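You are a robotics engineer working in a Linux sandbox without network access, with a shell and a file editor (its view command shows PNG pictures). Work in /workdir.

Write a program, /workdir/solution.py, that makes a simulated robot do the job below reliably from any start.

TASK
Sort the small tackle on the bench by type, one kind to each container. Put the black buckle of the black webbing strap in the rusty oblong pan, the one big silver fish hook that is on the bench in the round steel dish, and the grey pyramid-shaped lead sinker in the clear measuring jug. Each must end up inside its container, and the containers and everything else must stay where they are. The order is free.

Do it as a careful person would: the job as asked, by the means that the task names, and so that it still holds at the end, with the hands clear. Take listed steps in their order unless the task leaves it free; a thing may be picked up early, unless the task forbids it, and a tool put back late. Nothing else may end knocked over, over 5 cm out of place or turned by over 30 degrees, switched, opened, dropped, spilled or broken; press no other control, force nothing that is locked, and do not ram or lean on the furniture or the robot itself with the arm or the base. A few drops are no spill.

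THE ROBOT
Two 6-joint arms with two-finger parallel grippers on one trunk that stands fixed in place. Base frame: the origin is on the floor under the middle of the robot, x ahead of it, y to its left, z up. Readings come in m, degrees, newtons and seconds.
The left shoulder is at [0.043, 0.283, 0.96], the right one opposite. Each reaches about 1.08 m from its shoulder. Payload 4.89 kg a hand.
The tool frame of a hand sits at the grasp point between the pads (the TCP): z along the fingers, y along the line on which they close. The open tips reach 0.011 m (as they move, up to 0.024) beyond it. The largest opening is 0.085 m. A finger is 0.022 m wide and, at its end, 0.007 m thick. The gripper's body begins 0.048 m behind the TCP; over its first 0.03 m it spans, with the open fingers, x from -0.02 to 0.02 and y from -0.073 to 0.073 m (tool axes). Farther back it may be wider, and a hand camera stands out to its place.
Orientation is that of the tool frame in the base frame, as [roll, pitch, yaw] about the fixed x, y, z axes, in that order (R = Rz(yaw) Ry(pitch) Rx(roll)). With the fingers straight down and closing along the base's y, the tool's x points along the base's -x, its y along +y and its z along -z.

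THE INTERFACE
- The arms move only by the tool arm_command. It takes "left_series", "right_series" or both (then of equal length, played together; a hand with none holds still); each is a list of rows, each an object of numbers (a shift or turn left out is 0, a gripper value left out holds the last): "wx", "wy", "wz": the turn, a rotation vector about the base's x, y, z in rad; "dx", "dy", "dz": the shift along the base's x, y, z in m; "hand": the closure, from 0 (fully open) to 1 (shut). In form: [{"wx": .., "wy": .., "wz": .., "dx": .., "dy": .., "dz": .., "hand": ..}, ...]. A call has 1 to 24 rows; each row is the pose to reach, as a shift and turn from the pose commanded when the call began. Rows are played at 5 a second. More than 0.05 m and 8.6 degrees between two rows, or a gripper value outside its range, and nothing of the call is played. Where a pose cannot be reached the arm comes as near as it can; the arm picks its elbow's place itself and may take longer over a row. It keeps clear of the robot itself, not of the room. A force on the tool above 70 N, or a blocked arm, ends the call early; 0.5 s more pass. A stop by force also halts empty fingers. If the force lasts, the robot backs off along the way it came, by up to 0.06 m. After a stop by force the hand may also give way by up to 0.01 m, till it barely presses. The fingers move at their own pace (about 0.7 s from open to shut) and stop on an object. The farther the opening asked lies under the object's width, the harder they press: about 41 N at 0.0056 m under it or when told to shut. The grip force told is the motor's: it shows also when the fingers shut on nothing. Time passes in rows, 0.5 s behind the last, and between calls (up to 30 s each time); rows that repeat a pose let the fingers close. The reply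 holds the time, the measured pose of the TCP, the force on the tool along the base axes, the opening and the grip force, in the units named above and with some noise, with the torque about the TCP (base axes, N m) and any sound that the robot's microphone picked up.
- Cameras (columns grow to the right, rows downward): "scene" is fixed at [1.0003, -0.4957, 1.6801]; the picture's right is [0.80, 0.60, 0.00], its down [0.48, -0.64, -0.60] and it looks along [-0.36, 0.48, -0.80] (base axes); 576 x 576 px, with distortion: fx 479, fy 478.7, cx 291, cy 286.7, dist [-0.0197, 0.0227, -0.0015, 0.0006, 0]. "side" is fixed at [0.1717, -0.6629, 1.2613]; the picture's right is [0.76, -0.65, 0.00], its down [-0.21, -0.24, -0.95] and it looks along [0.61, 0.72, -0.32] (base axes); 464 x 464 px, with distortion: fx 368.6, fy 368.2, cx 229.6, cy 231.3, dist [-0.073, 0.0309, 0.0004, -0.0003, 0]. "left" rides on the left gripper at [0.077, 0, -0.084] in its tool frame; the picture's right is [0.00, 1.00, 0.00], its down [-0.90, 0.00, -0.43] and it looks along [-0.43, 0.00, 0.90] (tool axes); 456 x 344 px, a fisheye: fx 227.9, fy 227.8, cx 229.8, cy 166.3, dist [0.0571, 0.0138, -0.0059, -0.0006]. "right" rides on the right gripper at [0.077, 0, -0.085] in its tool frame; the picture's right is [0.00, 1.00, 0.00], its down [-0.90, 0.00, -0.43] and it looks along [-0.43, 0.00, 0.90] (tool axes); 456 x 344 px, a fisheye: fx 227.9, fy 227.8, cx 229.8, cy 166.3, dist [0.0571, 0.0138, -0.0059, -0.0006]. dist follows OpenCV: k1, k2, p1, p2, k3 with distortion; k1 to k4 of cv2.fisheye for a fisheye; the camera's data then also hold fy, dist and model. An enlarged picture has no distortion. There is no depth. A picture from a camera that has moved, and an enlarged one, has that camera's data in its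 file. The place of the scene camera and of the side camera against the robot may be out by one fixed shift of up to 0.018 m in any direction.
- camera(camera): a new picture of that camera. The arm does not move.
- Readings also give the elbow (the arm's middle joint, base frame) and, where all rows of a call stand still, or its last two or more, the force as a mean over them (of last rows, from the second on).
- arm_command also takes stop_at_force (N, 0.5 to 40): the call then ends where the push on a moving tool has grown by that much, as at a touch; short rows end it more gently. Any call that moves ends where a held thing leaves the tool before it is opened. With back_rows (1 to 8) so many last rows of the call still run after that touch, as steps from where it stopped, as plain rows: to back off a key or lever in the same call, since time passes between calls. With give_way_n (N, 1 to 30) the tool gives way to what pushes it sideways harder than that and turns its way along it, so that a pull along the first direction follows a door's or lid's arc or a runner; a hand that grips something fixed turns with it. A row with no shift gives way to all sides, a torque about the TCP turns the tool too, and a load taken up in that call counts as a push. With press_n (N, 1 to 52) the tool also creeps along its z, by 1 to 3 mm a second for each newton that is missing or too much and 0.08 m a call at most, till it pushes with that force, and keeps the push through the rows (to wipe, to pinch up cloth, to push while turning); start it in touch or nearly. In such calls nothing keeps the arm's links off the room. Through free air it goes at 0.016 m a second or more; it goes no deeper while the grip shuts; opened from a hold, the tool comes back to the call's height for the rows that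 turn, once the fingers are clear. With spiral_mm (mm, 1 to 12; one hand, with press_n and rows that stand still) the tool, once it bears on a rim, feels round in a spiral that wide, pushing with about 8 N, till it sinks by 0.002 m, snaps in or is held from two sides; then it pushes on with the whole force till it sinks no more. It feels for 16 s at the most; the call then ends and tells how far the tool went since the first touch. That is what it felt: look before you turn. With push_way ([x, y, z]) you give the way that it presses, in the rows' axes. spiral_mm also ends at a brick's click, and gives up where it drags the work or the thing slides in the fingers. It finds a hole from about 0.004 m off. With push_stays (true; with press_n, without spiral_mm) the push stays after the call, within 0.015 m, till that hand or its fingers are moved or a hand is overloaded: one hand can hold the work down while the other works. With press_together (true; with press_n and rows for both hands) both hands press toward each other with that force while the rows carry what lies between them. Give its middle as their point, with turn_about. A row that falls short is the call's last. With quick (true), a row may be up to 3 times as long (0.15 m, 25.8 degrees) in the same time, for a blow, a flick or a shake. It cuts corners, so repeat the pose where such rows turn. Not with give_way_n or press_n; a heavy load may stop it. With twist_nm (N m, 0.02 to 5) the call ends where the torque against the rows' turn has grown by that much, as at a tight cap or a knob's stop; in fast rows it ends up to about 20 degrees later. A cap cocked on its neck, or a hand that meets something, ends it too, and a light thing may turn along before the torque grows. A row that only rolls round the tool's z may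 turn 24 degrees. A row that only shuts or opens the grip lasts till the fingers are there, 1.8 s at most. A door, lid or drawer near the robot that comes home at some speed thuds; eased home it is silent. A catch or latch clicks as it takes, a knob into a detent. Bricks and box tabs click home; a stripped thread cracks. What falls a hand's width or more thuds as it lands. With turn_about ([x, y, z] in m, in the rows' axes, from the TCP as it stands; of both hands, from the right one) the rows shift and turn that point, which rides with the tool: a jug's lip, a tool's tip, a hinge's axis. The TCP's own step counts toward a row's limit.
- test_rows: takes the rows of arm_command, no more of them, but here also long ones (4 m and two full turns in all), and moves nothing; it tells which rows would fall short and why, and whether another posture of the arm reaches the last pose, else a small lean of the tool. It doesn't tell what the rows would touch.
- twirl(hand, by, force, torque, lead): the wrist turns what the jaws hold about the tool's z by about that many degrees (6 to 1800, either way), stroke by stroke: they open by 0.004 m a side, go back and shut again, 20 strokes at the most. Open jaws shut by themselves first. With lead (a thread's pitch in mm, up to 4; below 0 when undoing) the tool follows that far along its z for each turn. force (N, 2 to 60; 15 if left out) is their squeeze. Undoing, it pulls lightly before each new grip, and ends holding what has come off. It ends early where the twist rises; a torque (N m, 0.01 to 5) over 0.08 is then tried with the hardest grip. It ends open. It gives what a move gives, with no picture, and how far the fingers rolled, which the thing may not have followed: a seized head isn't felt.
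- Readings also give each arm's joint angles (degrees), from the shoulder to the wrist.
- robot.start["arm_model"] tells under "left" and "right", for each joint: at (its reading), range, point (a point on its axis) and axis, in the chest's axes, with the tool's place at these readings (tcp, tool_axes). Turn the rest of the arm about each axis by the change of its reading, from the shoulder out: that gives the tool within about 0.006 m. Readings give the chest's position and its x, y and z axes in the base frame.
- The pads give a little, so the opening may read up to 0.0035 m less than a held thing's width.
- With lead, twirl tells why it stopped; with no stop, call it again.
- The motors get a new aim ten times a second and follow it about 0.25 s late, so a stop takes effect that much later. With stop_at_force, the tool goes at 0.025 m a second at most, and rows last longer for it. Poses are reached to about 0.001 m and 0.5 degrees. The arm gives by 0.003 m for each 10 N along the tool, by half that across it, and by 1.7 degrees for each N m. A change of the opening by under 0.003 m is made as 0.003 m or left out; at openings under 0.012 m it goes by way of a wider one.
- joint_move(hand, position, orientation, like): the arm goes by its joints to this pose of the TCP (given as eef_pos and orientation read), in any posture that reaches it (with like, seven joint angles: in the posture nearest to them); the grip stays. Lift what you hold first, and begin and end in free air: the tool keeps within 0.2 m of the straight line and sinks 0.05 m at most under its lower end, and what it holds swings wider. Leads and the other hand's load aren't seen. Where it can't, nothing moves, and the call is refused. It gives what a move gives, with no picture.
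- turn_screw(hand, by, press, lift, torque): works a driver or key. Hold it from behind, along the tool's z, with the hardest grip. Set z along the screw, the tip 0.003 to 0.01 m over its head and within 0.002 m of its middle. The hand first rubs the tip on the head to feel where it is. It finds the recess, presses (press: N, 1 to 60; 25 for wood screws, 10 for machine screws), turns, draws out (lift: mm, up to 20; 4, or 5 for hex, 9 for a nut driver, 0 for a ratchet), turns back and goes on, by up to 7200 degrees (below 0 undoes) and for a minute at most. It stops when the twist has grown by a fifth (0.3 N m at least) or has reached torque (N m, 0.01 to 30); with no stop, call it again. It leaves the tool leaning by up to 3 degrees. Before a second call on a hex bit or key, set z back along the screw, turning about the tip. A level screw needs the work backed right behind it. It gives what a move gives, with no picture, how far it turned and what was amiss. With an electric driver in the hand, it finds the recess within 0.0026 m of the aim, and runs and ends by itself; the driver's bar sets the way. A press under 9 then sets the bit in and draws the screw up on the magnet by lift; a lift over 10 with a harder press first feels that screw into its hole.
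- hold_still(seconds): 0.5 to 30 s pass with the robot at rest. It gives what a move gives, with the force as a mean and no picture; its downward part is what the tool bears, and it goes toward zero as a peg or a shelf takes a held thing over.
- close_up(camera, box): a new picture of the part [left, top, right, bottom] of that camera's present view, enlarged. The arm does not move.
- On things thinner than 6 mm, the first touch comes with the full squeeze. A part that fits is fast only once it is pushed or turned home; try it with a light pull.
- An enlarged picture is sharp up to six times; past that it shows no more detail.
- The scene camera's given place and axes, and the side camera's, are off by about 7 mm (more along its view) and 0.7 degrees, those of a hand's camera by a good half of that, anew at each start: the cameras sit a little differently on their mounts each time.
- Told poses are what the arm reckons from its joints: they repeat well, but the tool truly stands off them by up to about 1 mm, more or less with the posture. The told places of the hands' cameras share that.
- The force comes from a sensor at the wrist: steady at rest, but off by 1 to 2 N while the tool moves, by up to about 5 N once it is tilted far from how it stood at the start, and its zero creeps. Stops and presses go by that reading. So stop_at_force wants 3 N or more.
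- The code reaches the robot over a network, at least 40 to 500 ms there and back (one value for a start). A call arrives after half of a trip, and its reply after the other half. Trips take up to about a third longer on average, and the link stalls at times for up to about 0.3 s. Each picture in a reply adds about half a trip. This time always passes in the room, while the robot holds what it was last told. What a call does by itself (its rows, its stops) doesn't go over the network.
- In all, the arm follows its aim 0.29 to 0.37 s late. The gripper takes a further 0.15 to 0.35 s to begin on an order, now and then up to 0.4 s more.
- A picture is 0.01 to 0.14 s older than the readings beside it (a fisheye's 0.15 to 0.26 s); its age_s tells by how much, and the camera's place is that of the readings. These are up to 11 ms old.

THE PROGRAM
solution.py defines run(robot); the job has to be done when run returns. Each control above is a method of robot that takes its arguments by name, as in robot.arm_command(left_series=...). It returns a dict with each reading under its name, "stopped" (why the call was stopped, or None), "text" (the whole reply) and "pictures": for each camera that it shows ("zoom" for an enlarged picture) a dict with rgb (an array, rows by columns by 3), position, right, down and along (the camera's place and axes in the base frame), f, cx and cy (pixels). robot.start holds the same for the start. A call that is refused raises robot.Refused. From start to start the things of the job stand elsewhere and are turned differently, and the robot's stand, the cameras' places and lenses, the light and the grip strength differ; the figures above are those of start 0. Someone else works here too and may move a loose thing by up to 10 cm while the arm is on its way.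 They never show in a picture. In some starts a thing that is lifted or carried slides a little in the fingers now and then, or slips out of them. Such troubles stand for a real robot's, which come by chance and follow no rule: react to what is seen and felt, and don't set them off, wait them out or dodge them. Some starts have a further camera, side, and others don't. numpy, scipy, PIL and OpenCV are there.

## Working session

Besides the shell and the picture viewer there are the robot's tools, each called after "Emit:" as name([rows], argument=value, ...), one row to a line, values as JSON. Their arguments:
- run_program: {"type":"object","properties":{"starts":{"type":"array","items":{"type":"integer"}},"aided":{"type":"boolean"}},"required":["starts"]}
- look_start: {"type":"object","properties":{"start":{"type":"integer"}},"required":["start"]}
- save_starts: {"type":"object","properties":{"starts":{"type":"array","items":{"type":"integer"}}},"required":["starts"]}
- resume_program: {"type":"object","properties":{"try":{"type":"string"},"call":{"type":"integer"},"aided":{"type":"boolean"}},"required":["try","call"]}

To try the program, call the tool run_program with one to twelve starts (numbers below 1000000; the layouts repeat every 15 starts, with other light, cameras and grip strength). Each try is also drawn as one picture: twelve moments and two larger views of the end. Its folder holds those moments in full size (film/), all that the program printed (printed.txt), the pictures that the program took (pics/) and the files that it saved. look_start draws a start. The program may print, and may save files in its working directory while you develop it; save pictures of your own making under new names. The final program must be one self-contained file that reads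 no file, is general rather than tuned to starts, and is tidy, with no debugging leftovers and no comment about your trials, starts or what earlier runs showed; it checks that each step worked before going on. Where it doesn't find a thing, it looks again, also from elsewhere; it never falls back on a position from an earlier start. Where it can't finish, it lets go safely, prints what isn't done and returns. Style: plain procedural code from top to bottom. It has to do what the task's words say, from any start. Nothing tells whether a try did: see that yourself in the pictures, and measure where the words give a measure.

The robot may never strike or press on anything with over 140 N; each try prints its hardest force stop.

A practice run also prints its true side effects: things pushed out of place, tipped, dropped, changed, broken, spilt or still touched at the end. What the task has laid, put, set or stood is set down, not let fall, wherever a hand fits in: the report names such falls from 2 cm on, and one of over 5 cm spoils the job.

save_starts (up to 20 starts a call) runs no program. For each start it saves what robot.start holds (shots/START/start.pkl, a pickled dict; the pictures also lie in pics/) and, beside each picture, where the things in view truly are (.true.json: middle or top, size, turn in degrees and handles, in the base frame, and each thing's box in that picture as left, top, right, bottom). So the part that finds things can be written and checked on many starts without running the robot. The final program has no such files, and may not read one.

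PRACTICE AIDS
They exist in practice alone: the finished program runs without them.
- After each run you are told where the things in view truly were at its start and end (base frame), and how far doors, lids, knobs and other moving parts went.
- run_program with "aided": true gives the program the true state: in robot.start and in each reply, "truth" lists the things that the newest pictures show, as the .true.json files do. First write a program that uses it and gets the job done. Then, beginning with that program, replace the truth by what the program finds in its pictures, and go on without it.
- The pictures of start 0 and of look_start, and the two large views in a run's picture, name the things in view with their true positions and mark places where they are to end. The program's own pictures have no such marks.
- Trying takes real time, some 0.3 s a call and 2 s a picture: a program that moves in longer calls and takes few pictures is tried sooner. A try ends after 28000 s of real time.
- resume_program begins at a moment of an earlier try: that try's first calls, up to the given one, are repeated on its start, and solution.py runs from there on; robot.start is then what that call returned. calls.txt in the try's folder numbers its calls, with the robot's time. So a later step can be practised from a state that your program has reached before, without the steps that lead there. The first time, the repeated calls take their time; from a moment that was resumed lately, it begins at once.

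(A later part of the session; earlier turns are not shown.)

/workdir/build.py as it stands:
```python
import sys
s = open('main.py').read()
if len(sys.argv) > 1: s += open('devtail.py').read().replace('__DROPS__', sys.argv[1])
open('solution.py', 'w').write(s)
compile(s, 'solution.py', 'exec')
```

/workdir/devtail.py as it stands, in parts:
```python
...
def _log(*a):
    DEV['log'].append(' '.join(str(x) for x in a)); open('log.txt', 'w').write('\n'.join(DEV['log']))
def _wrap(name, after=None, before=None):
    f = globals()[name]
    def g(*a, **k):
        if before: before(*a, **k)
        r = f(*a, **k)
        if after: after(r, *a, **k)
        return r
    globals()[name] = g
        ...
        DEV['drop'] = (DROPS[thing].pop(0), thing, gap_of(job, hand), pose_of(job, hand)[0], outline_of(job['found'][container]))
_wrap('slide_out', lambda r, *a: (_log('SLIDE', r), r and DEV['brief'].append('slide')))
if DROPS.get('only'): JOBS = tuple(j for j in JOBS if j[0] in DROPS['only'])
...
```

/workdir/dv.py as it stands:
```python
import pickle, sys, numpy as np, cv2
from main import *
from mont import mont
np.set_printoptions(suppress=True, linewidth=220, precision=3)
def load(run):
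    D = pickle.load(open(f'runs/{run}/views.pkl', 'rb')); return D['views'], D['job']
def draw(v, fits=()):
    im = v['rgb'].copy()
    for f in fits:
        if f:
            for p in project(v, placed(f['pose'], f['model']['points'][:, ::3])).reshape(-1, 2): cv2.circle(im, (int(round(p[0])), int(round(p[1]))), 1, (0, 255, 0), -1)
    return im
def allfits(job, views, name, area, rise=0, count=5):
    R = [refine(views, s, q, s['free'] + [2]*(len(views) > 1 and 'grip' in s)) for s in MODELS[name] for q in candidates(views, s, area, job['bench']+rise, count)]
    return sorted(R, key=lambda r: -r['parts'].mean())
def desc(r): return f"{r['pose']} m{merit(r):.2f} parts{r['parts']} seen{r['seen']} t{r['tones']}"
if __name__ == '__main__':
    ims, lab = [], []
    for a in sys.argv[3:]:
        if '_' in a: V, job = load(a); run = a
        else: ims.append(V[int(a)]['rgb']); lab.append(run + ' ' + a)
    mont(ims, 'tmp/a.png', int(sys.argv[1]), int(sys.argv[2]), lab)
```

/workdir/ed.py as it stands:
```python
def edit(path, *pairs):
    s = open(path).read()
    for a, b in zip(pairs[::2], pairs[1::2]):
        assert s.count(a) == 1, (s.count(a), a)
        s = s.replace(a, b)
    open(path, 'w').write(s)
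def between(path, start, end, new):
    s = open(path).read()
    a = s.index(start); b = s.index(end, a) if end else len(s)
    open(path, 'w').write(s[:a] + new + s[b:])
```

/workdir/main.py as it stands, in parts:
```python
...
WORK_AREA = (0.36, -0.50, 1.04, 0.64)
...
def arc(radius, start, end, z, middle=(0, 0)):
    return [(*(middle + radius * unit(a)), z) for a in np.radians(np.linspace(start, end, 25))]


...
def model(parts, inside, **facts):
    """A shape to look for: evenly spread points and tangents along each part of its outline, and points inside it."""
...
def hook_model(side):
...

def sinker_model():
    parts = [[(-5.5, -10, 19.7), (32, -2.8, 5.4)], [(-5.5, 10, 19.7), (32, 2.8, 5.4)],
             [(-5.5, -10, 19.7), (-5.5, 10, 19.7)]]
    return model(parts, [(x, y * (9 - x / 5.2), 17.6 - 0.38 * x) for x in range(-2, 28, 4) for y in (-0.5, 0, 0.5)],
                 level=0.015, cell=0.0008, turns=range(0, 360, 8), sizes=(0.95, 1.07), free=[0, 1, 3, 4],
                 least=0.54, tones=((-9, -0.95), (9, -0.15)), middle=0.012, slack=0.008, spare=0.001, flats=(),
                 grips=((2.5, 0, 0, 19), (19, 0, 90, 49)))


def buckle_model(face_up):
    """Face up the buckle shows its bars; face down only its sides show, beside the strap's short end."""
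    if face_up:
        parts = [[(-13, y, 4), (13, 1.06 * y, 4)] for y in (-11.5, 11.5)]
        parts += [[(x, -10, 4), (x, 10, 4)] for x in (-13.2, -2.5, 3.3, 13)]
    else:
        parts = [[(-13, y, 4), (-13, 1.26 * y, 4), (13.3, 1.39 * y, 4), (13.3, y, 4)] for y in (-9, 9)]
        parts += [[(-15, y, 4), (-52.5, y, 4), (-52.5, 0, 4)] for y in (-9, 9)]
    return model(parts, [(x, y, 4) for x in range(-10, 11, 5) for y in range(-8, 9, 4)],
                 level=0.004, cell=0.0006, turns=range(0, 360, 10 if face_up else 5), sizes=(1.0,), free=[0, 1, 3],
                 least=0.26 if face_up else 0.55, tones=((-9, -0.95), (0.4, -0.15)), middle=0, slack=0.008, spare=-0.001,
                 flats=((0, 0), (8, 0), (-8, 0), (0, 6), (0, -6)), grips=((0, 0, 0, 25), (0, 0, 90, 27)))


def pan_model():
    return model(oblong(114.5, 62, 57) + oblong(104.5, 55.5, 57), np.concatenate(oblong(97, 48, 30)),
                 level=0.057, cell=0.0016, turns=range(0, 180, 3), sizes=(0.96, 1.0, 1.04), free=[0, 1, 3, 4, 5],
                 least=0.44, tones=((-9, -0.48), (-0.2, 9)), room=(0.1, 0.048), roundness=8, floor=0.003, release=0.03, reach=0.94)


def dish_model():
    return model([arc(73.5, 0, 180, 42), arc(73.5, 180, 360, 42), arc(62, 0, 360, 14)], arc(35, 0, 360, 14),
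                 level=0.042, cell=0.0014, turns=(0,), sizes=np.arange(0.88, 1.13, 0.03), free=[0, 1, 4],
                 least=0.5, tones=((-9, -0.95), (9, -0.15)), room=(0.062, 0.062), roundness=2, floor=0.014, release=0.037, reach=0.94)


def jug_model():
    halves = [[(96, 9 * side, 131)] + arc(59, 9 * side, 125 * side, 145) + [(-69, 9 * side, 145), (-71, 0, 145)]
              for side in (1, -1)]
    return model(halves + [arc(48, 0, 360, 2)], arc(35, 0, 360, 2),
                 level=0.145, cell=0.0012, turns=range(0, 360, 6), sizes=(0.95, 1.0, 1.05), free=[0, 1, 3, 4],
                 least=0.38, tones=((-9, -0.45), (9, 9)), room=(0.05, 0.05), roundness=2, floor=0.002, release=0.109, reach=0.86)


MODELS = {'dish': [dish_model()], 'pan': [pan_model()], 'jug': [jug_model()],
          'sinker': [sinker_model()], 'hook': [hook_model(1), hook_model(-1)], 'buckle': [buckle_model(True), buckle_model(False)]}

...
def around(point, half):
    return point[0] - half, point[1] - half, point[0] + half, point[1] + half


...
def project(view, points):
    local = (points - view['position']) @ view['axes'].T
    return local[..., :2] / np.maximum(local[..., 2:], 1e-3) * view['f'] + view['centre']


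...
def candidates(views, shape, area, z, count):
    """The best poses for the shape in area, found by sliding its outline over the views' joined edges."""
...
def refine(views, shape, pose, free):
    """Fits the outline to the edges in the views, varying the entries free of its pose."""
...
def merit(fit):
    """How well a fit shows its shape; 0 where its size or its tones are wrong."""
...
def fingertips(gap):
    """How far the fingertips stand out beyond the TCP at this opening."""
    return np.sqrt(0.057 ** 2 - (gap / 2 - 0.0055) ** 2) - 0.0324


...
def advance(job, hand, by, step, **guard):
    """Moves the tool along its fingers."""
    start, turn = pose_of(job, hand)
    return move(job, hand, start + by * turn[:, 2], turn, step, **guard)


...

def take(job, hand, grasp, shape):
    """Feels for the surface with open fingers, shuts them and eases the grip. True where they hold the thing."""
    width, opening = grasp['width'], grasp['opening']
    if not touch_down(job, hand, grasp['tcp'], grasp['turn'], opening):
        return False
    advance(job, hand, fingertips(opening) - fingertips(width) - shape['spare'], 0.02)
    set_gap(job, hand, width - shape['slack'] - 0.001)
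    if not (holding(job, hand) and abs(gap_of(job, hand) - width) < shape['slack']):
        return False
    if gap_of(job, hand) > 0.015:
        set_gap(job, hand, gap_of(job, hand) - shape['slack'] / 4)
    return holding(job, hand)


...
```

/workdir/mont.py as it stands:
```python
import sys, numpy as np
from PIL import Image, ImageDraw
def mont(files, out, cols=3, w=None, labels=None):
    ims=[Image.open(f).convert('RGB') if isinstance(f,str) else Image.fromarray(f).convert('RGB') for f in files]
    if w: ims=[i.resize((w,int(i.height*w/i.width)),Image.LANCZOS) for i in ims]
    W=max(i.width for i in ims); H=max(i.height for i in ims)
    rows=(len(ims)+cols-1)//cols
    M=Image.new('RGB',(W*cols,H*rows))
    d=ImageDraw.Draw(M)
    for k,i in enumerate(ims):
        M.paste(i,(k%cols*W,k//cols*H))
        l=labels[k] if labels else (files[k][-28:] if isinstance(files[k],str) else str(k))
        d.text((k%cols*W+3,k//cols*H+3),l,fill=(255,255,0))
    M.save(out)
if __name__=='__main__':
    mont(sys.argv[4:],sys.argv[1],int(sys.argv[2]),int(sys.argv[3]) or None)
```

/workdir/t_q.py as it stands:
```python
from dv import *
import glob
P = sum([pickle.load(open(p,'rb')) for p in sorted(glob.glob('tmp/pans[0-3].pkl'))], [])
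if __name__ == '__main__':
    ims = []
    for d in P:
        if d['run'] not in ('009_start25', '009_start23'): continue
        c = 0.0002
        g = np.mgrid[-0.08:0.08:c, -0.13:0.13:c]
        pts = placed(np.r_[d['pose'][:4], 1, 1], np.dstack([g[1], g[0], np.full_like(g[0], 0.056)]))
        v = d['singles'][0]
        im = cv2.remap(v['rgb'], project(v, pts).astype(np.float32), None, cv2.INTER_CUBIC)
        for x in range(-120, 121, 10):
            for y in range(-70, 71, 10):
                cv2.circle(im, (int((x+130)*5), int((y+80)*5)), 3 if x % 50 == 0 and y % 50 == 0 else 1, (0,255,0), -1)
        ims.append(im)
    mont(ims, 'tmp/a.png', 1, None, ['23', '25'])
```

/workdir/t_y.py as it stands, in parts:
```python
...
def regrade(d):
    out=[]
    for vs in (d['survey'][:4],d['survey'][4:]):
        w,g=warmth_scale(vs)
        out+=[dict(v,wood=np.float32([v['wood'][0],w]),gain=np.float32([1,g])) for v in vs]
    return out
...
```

View /workdir/runs/017_start41/film.png

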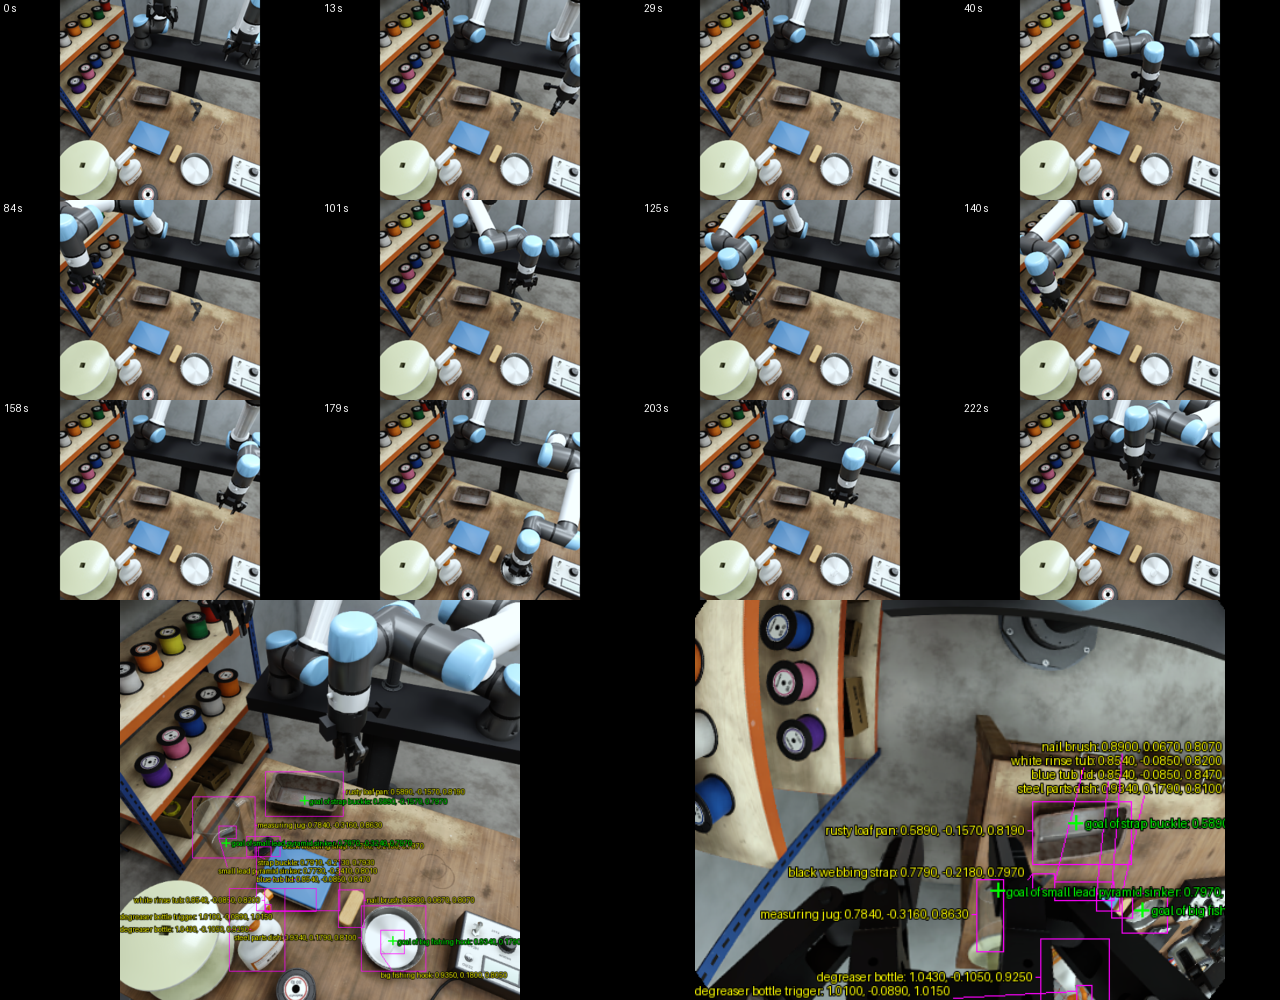

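```bash
cd /workdir && sed -n '/FIND sinker \[16\]/,/PLACE/p' runs/017_start41/log.txt | sed -E 's/ +/ /g' | grep -v 'picture' | cut -c1-230 | head -30; python dv.py 4 400 017_start41 15 16 17 009_start26 16 017_start36 15 16 017_start38 16  017_start40 16
```

```text
FIND sinker [16] [0.49 0.04 0.57 0.12] [0.5396 0.0878 0. 3.607 1.0352 1. ] m0.71 [0.72 0.8 0.7 ] [ 0.03 -0.55]
GRASP [0.537 0.087 0.816] [-180. 0. -153.] 0.02
 grip right t=102.6 p=[0.5903 0.1124 0.1956] o=[180.0, -0.2, -153.9] F=[0.0, 0.3, -0.6] gap=0.0397 gf=0.0 stop=None
 move right t=104.1 p=[0.5372 0.0867 0.1898] o=[179.9, 0.0, -153.4] F=[0.3, 0.7, -0.3] gap=0.0397 gf=0.0 stop=None off=0.2 
 move right t=105.4 p=[0.5376 0.0865 0.1526] o=[179.9, 0.0, -153.4] F=[-0.3, 0.3, -0.1] gap=0.0397 gf=0.0 stop=None off=0.3 
 move right t=111.7 p=[0.5379 0.0863 0.0382] o=[179.9, 0.0, -153.4] F=[-0.2, 0.3, -0.4] gap=0.0397 gf=0.0 stop=None off=0.8 {'stop_at_force': 4}
 move right t=114.8 p=[0.5373 0.087 0.0206] o=[179.9, 0.0, -153.4] F=[-0.2, 0.3, 0.5] gap=0.0397 gf=0.3 stop=stopped in row 13 (right hand): the force on the tool changed by as much as was asked; the commanded pose now lies on the
 move right t=116.1 p=[0.5375 0.087 0.0226] o=[179.9, 0.0, -153.4] F=[-0.3, 0.2, -0.7] gap=0.0397 gf=0.0 stop=None off=0.7 
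 grip right t=117.4 p=[0.5373 0.0872 0.0234] o=[-179.6, 0.0, -152.9] F=[0.4, 0.3, 1.5] gap=0.0204 gf=28.4 stop=None
 grip right t=119.0 p=[0.5373 0.0872 0.0235] o=[-179.6, 0.0, -152.9] F=[0.4, 0.0, -0.3] gap=0.0204 gf=19.0 stop=None
PICK ['right', 'sinker'] ok
 way [0.054 0.07 0.07 0.07 0.07 0.07 0.07 0.07 0.07 0.07 0.07 0.183 0.183 0.183 0.185 0.185 0.185 0.185 0.183]
 move right t=124.5 p=[ 0.7869 -0.3289 0.1823] o=[-180.0, -0.1, -160.3] F=[-0.3, 0.9, -1.3] gap=0.0204 gf=19.1 stop=None off=1.1 
FIND jug [17] [0] [ 0.7859 -0.3288 0. 2.6323 0.9979 1. ] m0.51 [0.57 0.49 0.55] [ 0.1 -0.22]
 move right t=125.9 p=[ 0.7857 -0.3282 0.1775] o=[-180.0, -0.1, -160.3] F=[-0.5, 0.4, -1.0] gap=0.0204 gf=18.5 stop=None off=0.7 
 move right t=130.6 p=[ 0.7863 -0.3283 0.1087] o=[-180.0, -0.1, -159.8] F=[0.0, 0.1, -0.9] gap=0.0204 gf=18.8 stop=None off=0.7 {'stop_at_force': 3}
PLACE ['right', 'sinker', 'jug'] True
```

View /workdir/tmp/a.png

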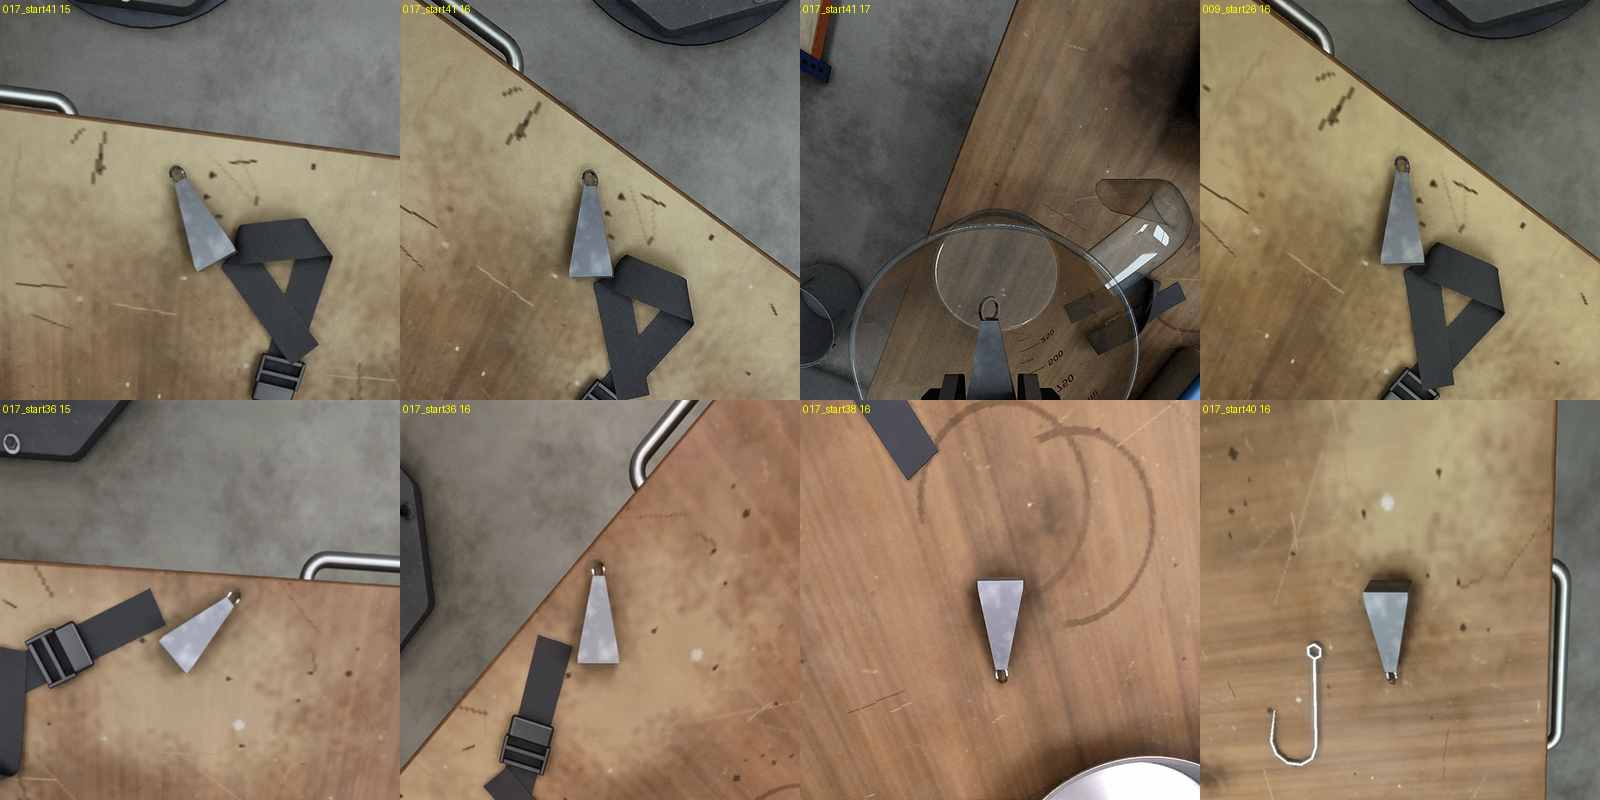

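```bash
cd /workdir && grep -h 'FIND sinker.*False' runs/017_start37/log.txt runs/017_start43/log.txt | cut -c1-20 | tr '\n' ' '; grep -l 'sinker left the hand' runs/*/printed.txt; a=$(grep -m1 'FIND sinker.*False' runs/017_start37/log.txt | grep -o '[0-9]*' | head -1); b=$(grep -m1 'FIND sinker.*False' runs/017_start43/log.txt | grep -o '[0-9]*' | head -1); python dv.py 4 400 017_start37 $a $((a+1)) 017_start43 $b $((b+1))
```

```text
FIND sinker [19] [ 0 FIND sinker [20] [ 0 FIND sinker [21] [ 0 FIND sinker [22] [ 0 FIND sinker [23] [ 0 FIND sinker [35] [ 0 FIND sinker [36] [ 0 FIND sinker [37] [ 0 FIND sinker [38] [ 0 FIND sinker [39] [ 0 FIND sinker [19] [ 0 FIND sinker [20] [ 0 FIND sinker [21] [ 0 FIND sinker [22] [ 0 FIND sinker [23] [ 0 FIND sinker [35] [ 0 FIND sinker [36] [ 0 FIND sinker [37] [ 0 FIND sinker [38] [ 0 FIND sinker [39] [ 0 runs/011_start30/printed.txt
runs/015_start30/printed.txt
runs/017_start37/printed.txt
runs/017_start43/printed.txt
```

View /workdir/tmp/a.png

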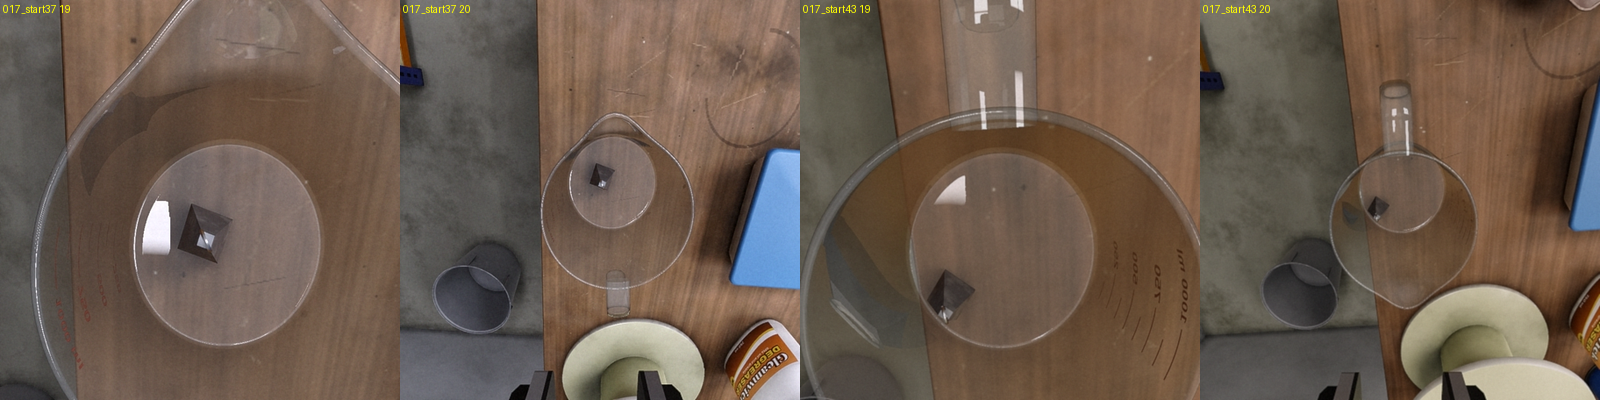

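```bash
cd /workdir && cat > e9.py <<'E'
from ed import *
between('main.py', 'def sinker_model(', 'def buckle_model(', '''def lying_sinker_model():
    parts = [[(-5.5, -10, 19.7), (32, -2.8, 5.4)], [(-5.5, 10, 19.7), (32, 2.8, 5.4)],
             [(-5.5, -10, 19.7), (-5.5, 10, 19.7)]]
    return model(parts, [(x, y * (9 - x / 5.2), 17.6 - 0.38 * x) for x in range(-2, 28, 4) for y in (-0.5, 0, 0.5)],
                 level=0.015, cell=0.0008, turns=range(0, 360, 8), sizes=(0.95, 1.07), free=[0, 1, 3, 4],
                 least=0.54, tones=((-9, -0.95), (9, -0.15)), middle=0.012, slack=0.008, spare=0.001, headroom=0.005,
                 flats=(), grips=((2.5, 0, 0, 19), (19, 0, 90, 49)))


def standing_sinker_model():
    square = np.array([(1, 1, 1), (-1, 1, 1), (-1, -1, 1), (1, -1, 1), (1, 1, 1)])
    parts = [square[side:side + 2] * (10, 10, 1) for side in range(4)] + [square * (2.8, 2.8, 39)]
    return model(parts, arc(7, 0, 360, 18),
                 level=0.001, cell=0.0006, turns=range(0, 90, 10), sizes=(0.95, 1.07), free=[0, 1, 3, 4],
                 least=0.5, tones=((-9, -0.7), (0, 0.1)), slack=0.008, spare=0.001, headroom=0.005,
                 flats=(), grips=((0, 0, 0, 19), (0, 0, 90, 19)))


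''')
edit('main.py', "'sinker': [sinker_model()], 'hook'", "'sinker': [lying_sinker_model(), standing_sinker_model()],\n          'hook'",
"def take(job, hand, grasp, shape):", '''def littered(job, grasp):
    """Whether something flat, such as the strap, lies where the fingers come down."""
    x, y, _ = np.abs((job['clutter'] - grasp['tcp']) @ grasp['turn']).T
    return ((x < 0.018) & (y > grasp['width'] / 2 + 0.008) & (y < grasp['opening'] / 2 + 0.008)).any()


def take(job, hand, grasp, shape):''',
"""    advance(job, hand, fingertips(opening) - fingertips(width) - shape['spare'], 0.02)
""", """    spare = shape['spare'] + shape.get('headroom', 0) * littered(job, grasp)
    advance(job, hand, fingertips(opening) - fingertips(width) - spare, 0.02)
""")
E
python e9.py; cat > t_z.py <<'E'
from dv import *
import glob, re
from multiprocessing import Pool
S=MODELS['sinker'][1]
def best(views, area, z, n=8): return sorted([refine(views,S,q,S['free']) for q in candidates(views,S,area,z,n)], key=lambda r:-(r['parts'].mean()+r['parts'].min()))
if __name__=='__main__':
    ims=[]
    for run,p in (('017_start37',(.836,-.304)),('017_start43',(.891,-.3)),('011_start30',None)):
        V,job=load(run); p=p or job['found']['jug']['pose']
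        for i in range(19,24):
            v=dict({'gain':1},**V[i]); r=best([v],around(p,0.05),job['bench'])[0]
            print(run,i,r['pose'][[0,1,4]],'m%.2f'%merit(r),r['parts'].round(2),r['tones'].round(2))
            c=project(v,r['pose'][:3]).astype(int); h=int(v['f']*0.025/(v['position'][2]-job['bench'])); k=6
            big=dict(v,rgb=cv2.resize(v['rgb'],None,fx=k,fy=k,interpolation=cv2.INTER_CUBIC),f=v['f']*k,centre=(v['centre']+.5)*k-.5)
            ims.append(draw(big,[r])[(c[1]-h)*k:(c[1]+h)*k,(c[0]-h)*k:(c[0]+h)*k])
    mont(ims,'tmp/a.png',5,260)
E
python t_z.py; python - <<'E'
import json,glob
for n in ('sinker','buckle','hook'):
    T={}
    for p in glob.glob('/workdir/shots/*/pics/*scene.true.json'):
        d=json.load(open(p)); d=d if isinstance(d,list) else d.get('things',d)
        for t in d:
            if n in t['name']: T[p.split('/')[3]]=t.get('tilt')
    print(n,len(T),sorted(set(map(str,T.values()))))
E
```

```text
017_start37 19 [ 0.835 -0.307  1.095] m0.46 [0.54 0.7  0.7  0.67 0.44] [-0.34 -0.28]
017_start37 20 [ 0.836 -0.307  1.088] m0.44 [0.73 0.72 0.53 0.6  0.41] [-0.33 -0.37]
017_start37 21 [ 0.837 -0.308  1.134] m0.24 [0.73 0.52 0.3  0.61 0.21] [-0.47 -0.4 ]
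017_start37 22 [ 0.835 -0.312  1.047] m0.17 [0.24 0.26 0.16 0.27 0.24] [-0.56 -0.38]
017_start37 23 [ 0.836 -0.306  1.103] m0.13 [0.71 0.7  0.8  0.04 0.23] [-0.52 -0.34]
017_start43 19 [ 0.912 -0.325  1.027] m0.04 [ 0.73  0.24 -0.04  0.39  0.11] [-0.14 -0.37]
017_start43 20 [ 0.906 -0.335  0.916] m0.11 [0.62 0.39 0.27 0.33 0.06] [-0.32 -0.22]
017_start43 21 [ 0.846 -0.323  1.022] m0.09 [0.44 0.16 0.16 0.58 0.03] [-0.33 -0.1 ]
017_start43 22 [ 0.893 -0.298  0.967] m0.09 [ 0.71  0.76 -0.04  0.69  0.33] [-0.48 -0.36]
017_start43 23 [ 0.892 -0.297  0.971] m0.18 [0.66 0.71 0.75 0.08 0.28] [-0.27 -0.35]
011_start30 19 [ 0.903 -0.21   1.169] m-0.00 [-0.06  0.48  0.68  0.78  0.07] [-0.3  -0.46]
011_start30 20 [ 0.834 -0.289  0.933] m0.07 [0.35 0.09 0.55 0.09 0.04] [-0.11 -0.08]
011_start30 21 [ 0.903 -0.211  1.065] m-0.02 [-0.04  0.69  0.62  0.58 -0.14] [-0.3  -0.51]
011_start30 22 [ 0.825 -0.288  1.   ] m0.00 [0. 0. 0. 0. 0.] [0. 0.]
011_start30 23 [ 0.825 -0.288  1.   ] m0.00 [0. 0. 0. 0. 0.] [0. 0.]
sinker 20 ['4', '5']
buckle 20 ['0']
hook 20 ['0']Traceback (most recent call last):
  File "/workdir/t_z.py", line 16, in <module>
    mont(ims,'tmp/a.png',5,260)
    ~~~~^^^^^^^^^^^^^^^^^^^^^^^
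  File "/workdir/mont.py", line 5, in mont
    if w: ims=[i.resize((w,int(i.height*w/i.width)),Image.LANCZOS) for i in ims]
               ~~~~~~~~^^^^^^^^^^^^^^^^^^^^^^^^^^^^^^^^^^^^^^^^^^^
    im = self.im.resize(size, resample, box)
ValueError: height and width must be > 0
```

View /workdir/tmp/a.png

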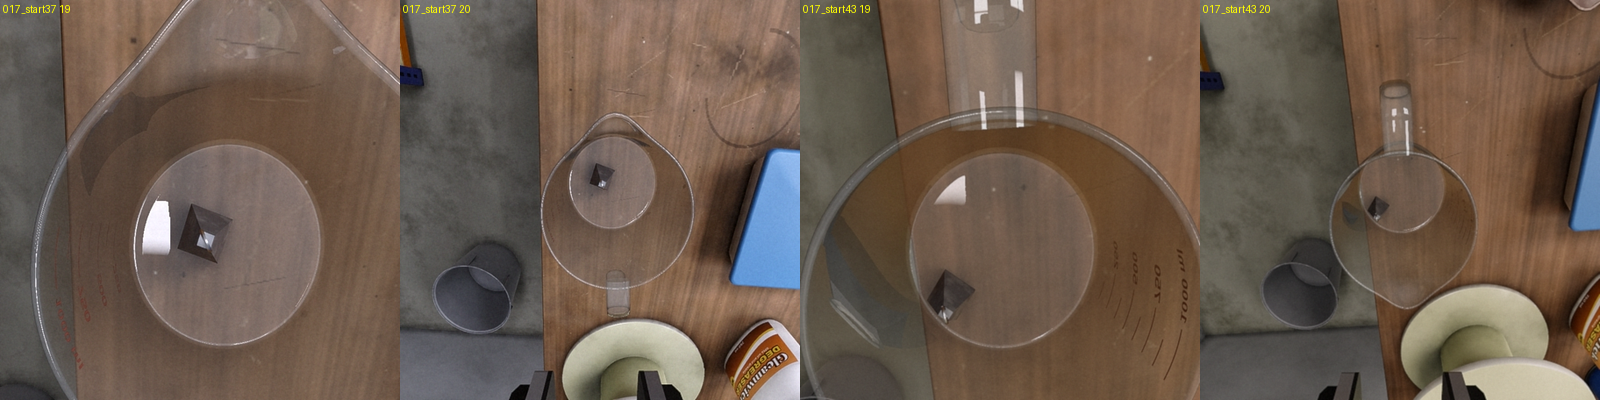

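```bash
cd /workdir && python - <<'E'
from ed import *
edit('main.py', "parts = [square[side:side + 2] * (10, 10, 1) for side in range(4)] + [square * (2.8, 2.8, 39)]\n    return model(parts, arc(7, 0, 360, 18),", "return model([square[side:side + 2] * (10.3, 10.3, 2) for side in range(4)], arc(7, 0, 360, 18),",
"level=0.001, cell=0.0006, turns=range(0, 90, 10)", "level=0.002, cell=0.0006, turns=range(0, 90, 10)")
E
cat > t_z.py <<'E'
from t_y import *
from multiprocessing import Pool
S=MODELS['sinker'][1]
def best(views, area, z, n=8): return sorted([refine(views,S,q,S['free']) for q in candidates(views,S,area,z,n)], key=lambda r:-merit(r))
def f(r): return f"{r['pose'][:2].round(2)} m{merit(r):.2f} {r['tones'].round(2)}"
def one(d):
    views=regrade(d)
    singles=[best([v],around(v['position'],0.14),d['bench']+z)[0] for v in views for z in (0,0.06)]
    return d['run'][-2:]+' '+f(best(views,WORK_AREA,d['bench'],16)[0])+' | '+f(max(singles,key=merit))
if __name__=='__main__':
    for run,p in (('017_start37',(.836,-.304)),('017_start43',(.891,-.3)),('011_start30',None)):
        V,job=load(run); p=p or job['found']['jug']['pose']
        for i in range(19,22):
            v=dict({'gain':1},**V[i]); r=best([v],around(p,0.05),job['bench'])[0]
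            print(run,i,r['pose'][[0,1,4]],'m%.2f'%merit(r),r['parts'].round(2),r['tones'].round(2))
    cv2.setNumThreads(0)
    with Pool(2) as p: print('\n'.join(p.map(one,P)))
E
python t_z.py
```

```text
017_start37 19 [ 0.835 -0.307  1.063] m0.57 [0.69 0.71 0.7  0.55] [-0.25 -0.33]
017_start37 20 [ 0.836 -0.307  1.058] m0.57 [0.73 0.71 0.55 0.6 ] [-0.33 -0.37]
017_start37 21 [ 0.837 -0.308  1.105] m0.35 [0.73 0.54 0.32 0.6 ] [-0.47 -0.4 ]
017_start43 19 [ 0.893 -0.301  0.98 ] m0.28 [0.29 0.23 0.52 0.63] [-0.3 -0.4]
017_start43 20 [ 0.909 -0.326  1.051] m0.21 [0.67 0.18 0.3  0.18] [-0.28 -0.29]
017_start43 21 [ 0.844 -0.321  1.   ] m0.14 [0.38 0.24 0.08 0.66] [-0.33 -0.06]
011_start30 19 [ 0.903 -0.21   1.131] m0.06 [-0.03  0.55  0.68  0.73] [-0.32 -0.48]
011_start30 20 [ 0.834 -0.289  0.908] m0.11 [0.35 0.08 0.55 0.1 ] [-0.1  -0.08]
011_start30 21 [ 0.903 -0.211  1.064] m0.07 [-0.06  0.67  0.6   0.72] [-0.3 -0.5]
21 [0.48 0.21] m0.51 [-0.24 -0.52] | [0.48 0.21] m0.53 [-0.24 -0.52]
22 [0.77 0.02] m0.38 [-0.28 -0.55] | [0.76 0.01] m0.65 [-0.13 -0.53]
23 [0.63 0.21] m0.42 [-0.63 -0.6 ] | [0.63 0.21] m0.55 [-0.62 -0.61]
24 [0.64 0.01] m0.35 [-0.37 -0.47] | [0.64 0.01] m0.51 [-0.4  -0.49]
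25 [0.53 0.06] m0.53 [-0.28 -0.55] | [0.53 0.06] m0.59 [-0.26 -0.55]
26 [0.61 0.12] m0.48 [-0.33 -0.51] | [0.61 0.12] m0.51 [-0.52 -0.5 ]
27 [0.57 0.1 ] m0.59 [-0.24 -0.52] | [0.57 0.1 ] m0.63 [-0.49 -0.52]
29 [0.99 0.54] m0.26 [-0.41 -0.53] | [0.51 0.11] m0.63 [-0.23 -0.51]
28 [0.6  0.09] m0.55 [-0.29 -0.55] | [0.6  0.09] m0.62 [-0.37 -0.56]
29 [0.99 0.54] m0.26 [-0.4  -0.53] | [0.51 0.11] m0.62 [-0.24 -0.51]
30 [0.65 0.25] m0.55 [-0.79 -0.49] | [0.65 0.26] m0.61 [-0.19 -0.46]
31 [0.72 0.26] m0.39 [-0.55 -0.52] | [0.71 0.25] m0.56 [-0.9  -0.61]
32 [0.6  0.05] m0.43 [-0.33 -0.52] | [0.6  0.05] m0.60 [-0.25 -0.52]
33 [0.69 0.28] m0.43 [-0.46 -0.53] | [0.69 0.27] m0.68 [-0.05 -0.54]
34 [ 0.63 -0.02] m0.49 [-0.55 -0.51] | [ 0.66 -0.  ] m0.71 [-0.37 -0.56]
35 [0.65 0.11] m0.53 [-0.34 -0.55] | [0.69 0.09] m0.71 [-0.38 -0.56]
```

```bash
cd /workdir && python - <<'E'
from ed import *
between('main.py','def standing_sinker_model(','def buckle_model(','')
edit('main.py', "'sinker': [lying_sinker_model(), standing_sinker_model()],\n          'hook'", "'sinker': [sinker_model()], 'hook'", "def lying_sinker_model(", "def sinker_model(")
edit('main.py', """MODELS = {'dish': [dish_model()], 'pan': [pan_model()], 'jug': [jug_model()],
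          'sinker': [sinker_model()], 'hook': [hook_model(1), hook_model(-1)], 'buckle'""", """MODELS = {'dish': [dish_model()], 'pan': [pan_model()], 'jug': [jug_model()], 'sinker': [sinker_model()],
          'hook': [hook_model(1), hook_model(-1)], 'buckle'""")
edit('devtail.py', "_wrap('slide_out',", "_wrap('littered', lambda r, *a: _log('littered', r))\n_wrap('slide_out',")
E
python build.py '{}'; grep -h 'left the tool' runs/0{09,11,12,13,14,15,16,17}*/log.txt | wc -l; grep -c 'left the tool' runs/0{07,08,09,10,11}*/log.txt | tr '\n' ' '
```

```text
28
runs/007_start20/log.txt:0 runs/007_start21/log.txt:10 runs/008_start20/log.txt:0 runs/008_start21/log.txt:0 runs/009_start22/log.txt:0 runs/009_start23/log.txt:0 runs/009_start24/log.txt:1 runs/009_start25/log.txt:1 runs/009_start26/log.txt:0 runs/009_start27/log.txt:0 runs/009_start28/log.txt:1 runs/009_start29/log.txt:2 runs/010_start21/log.txt:5 runs/010_start29/log.txt:8 runs/011_start28/log.txt:1 runs/011_start29/log.txt:0 runs/011_start30/log.txt:0 runs/011_start31/log.txt:0 
```

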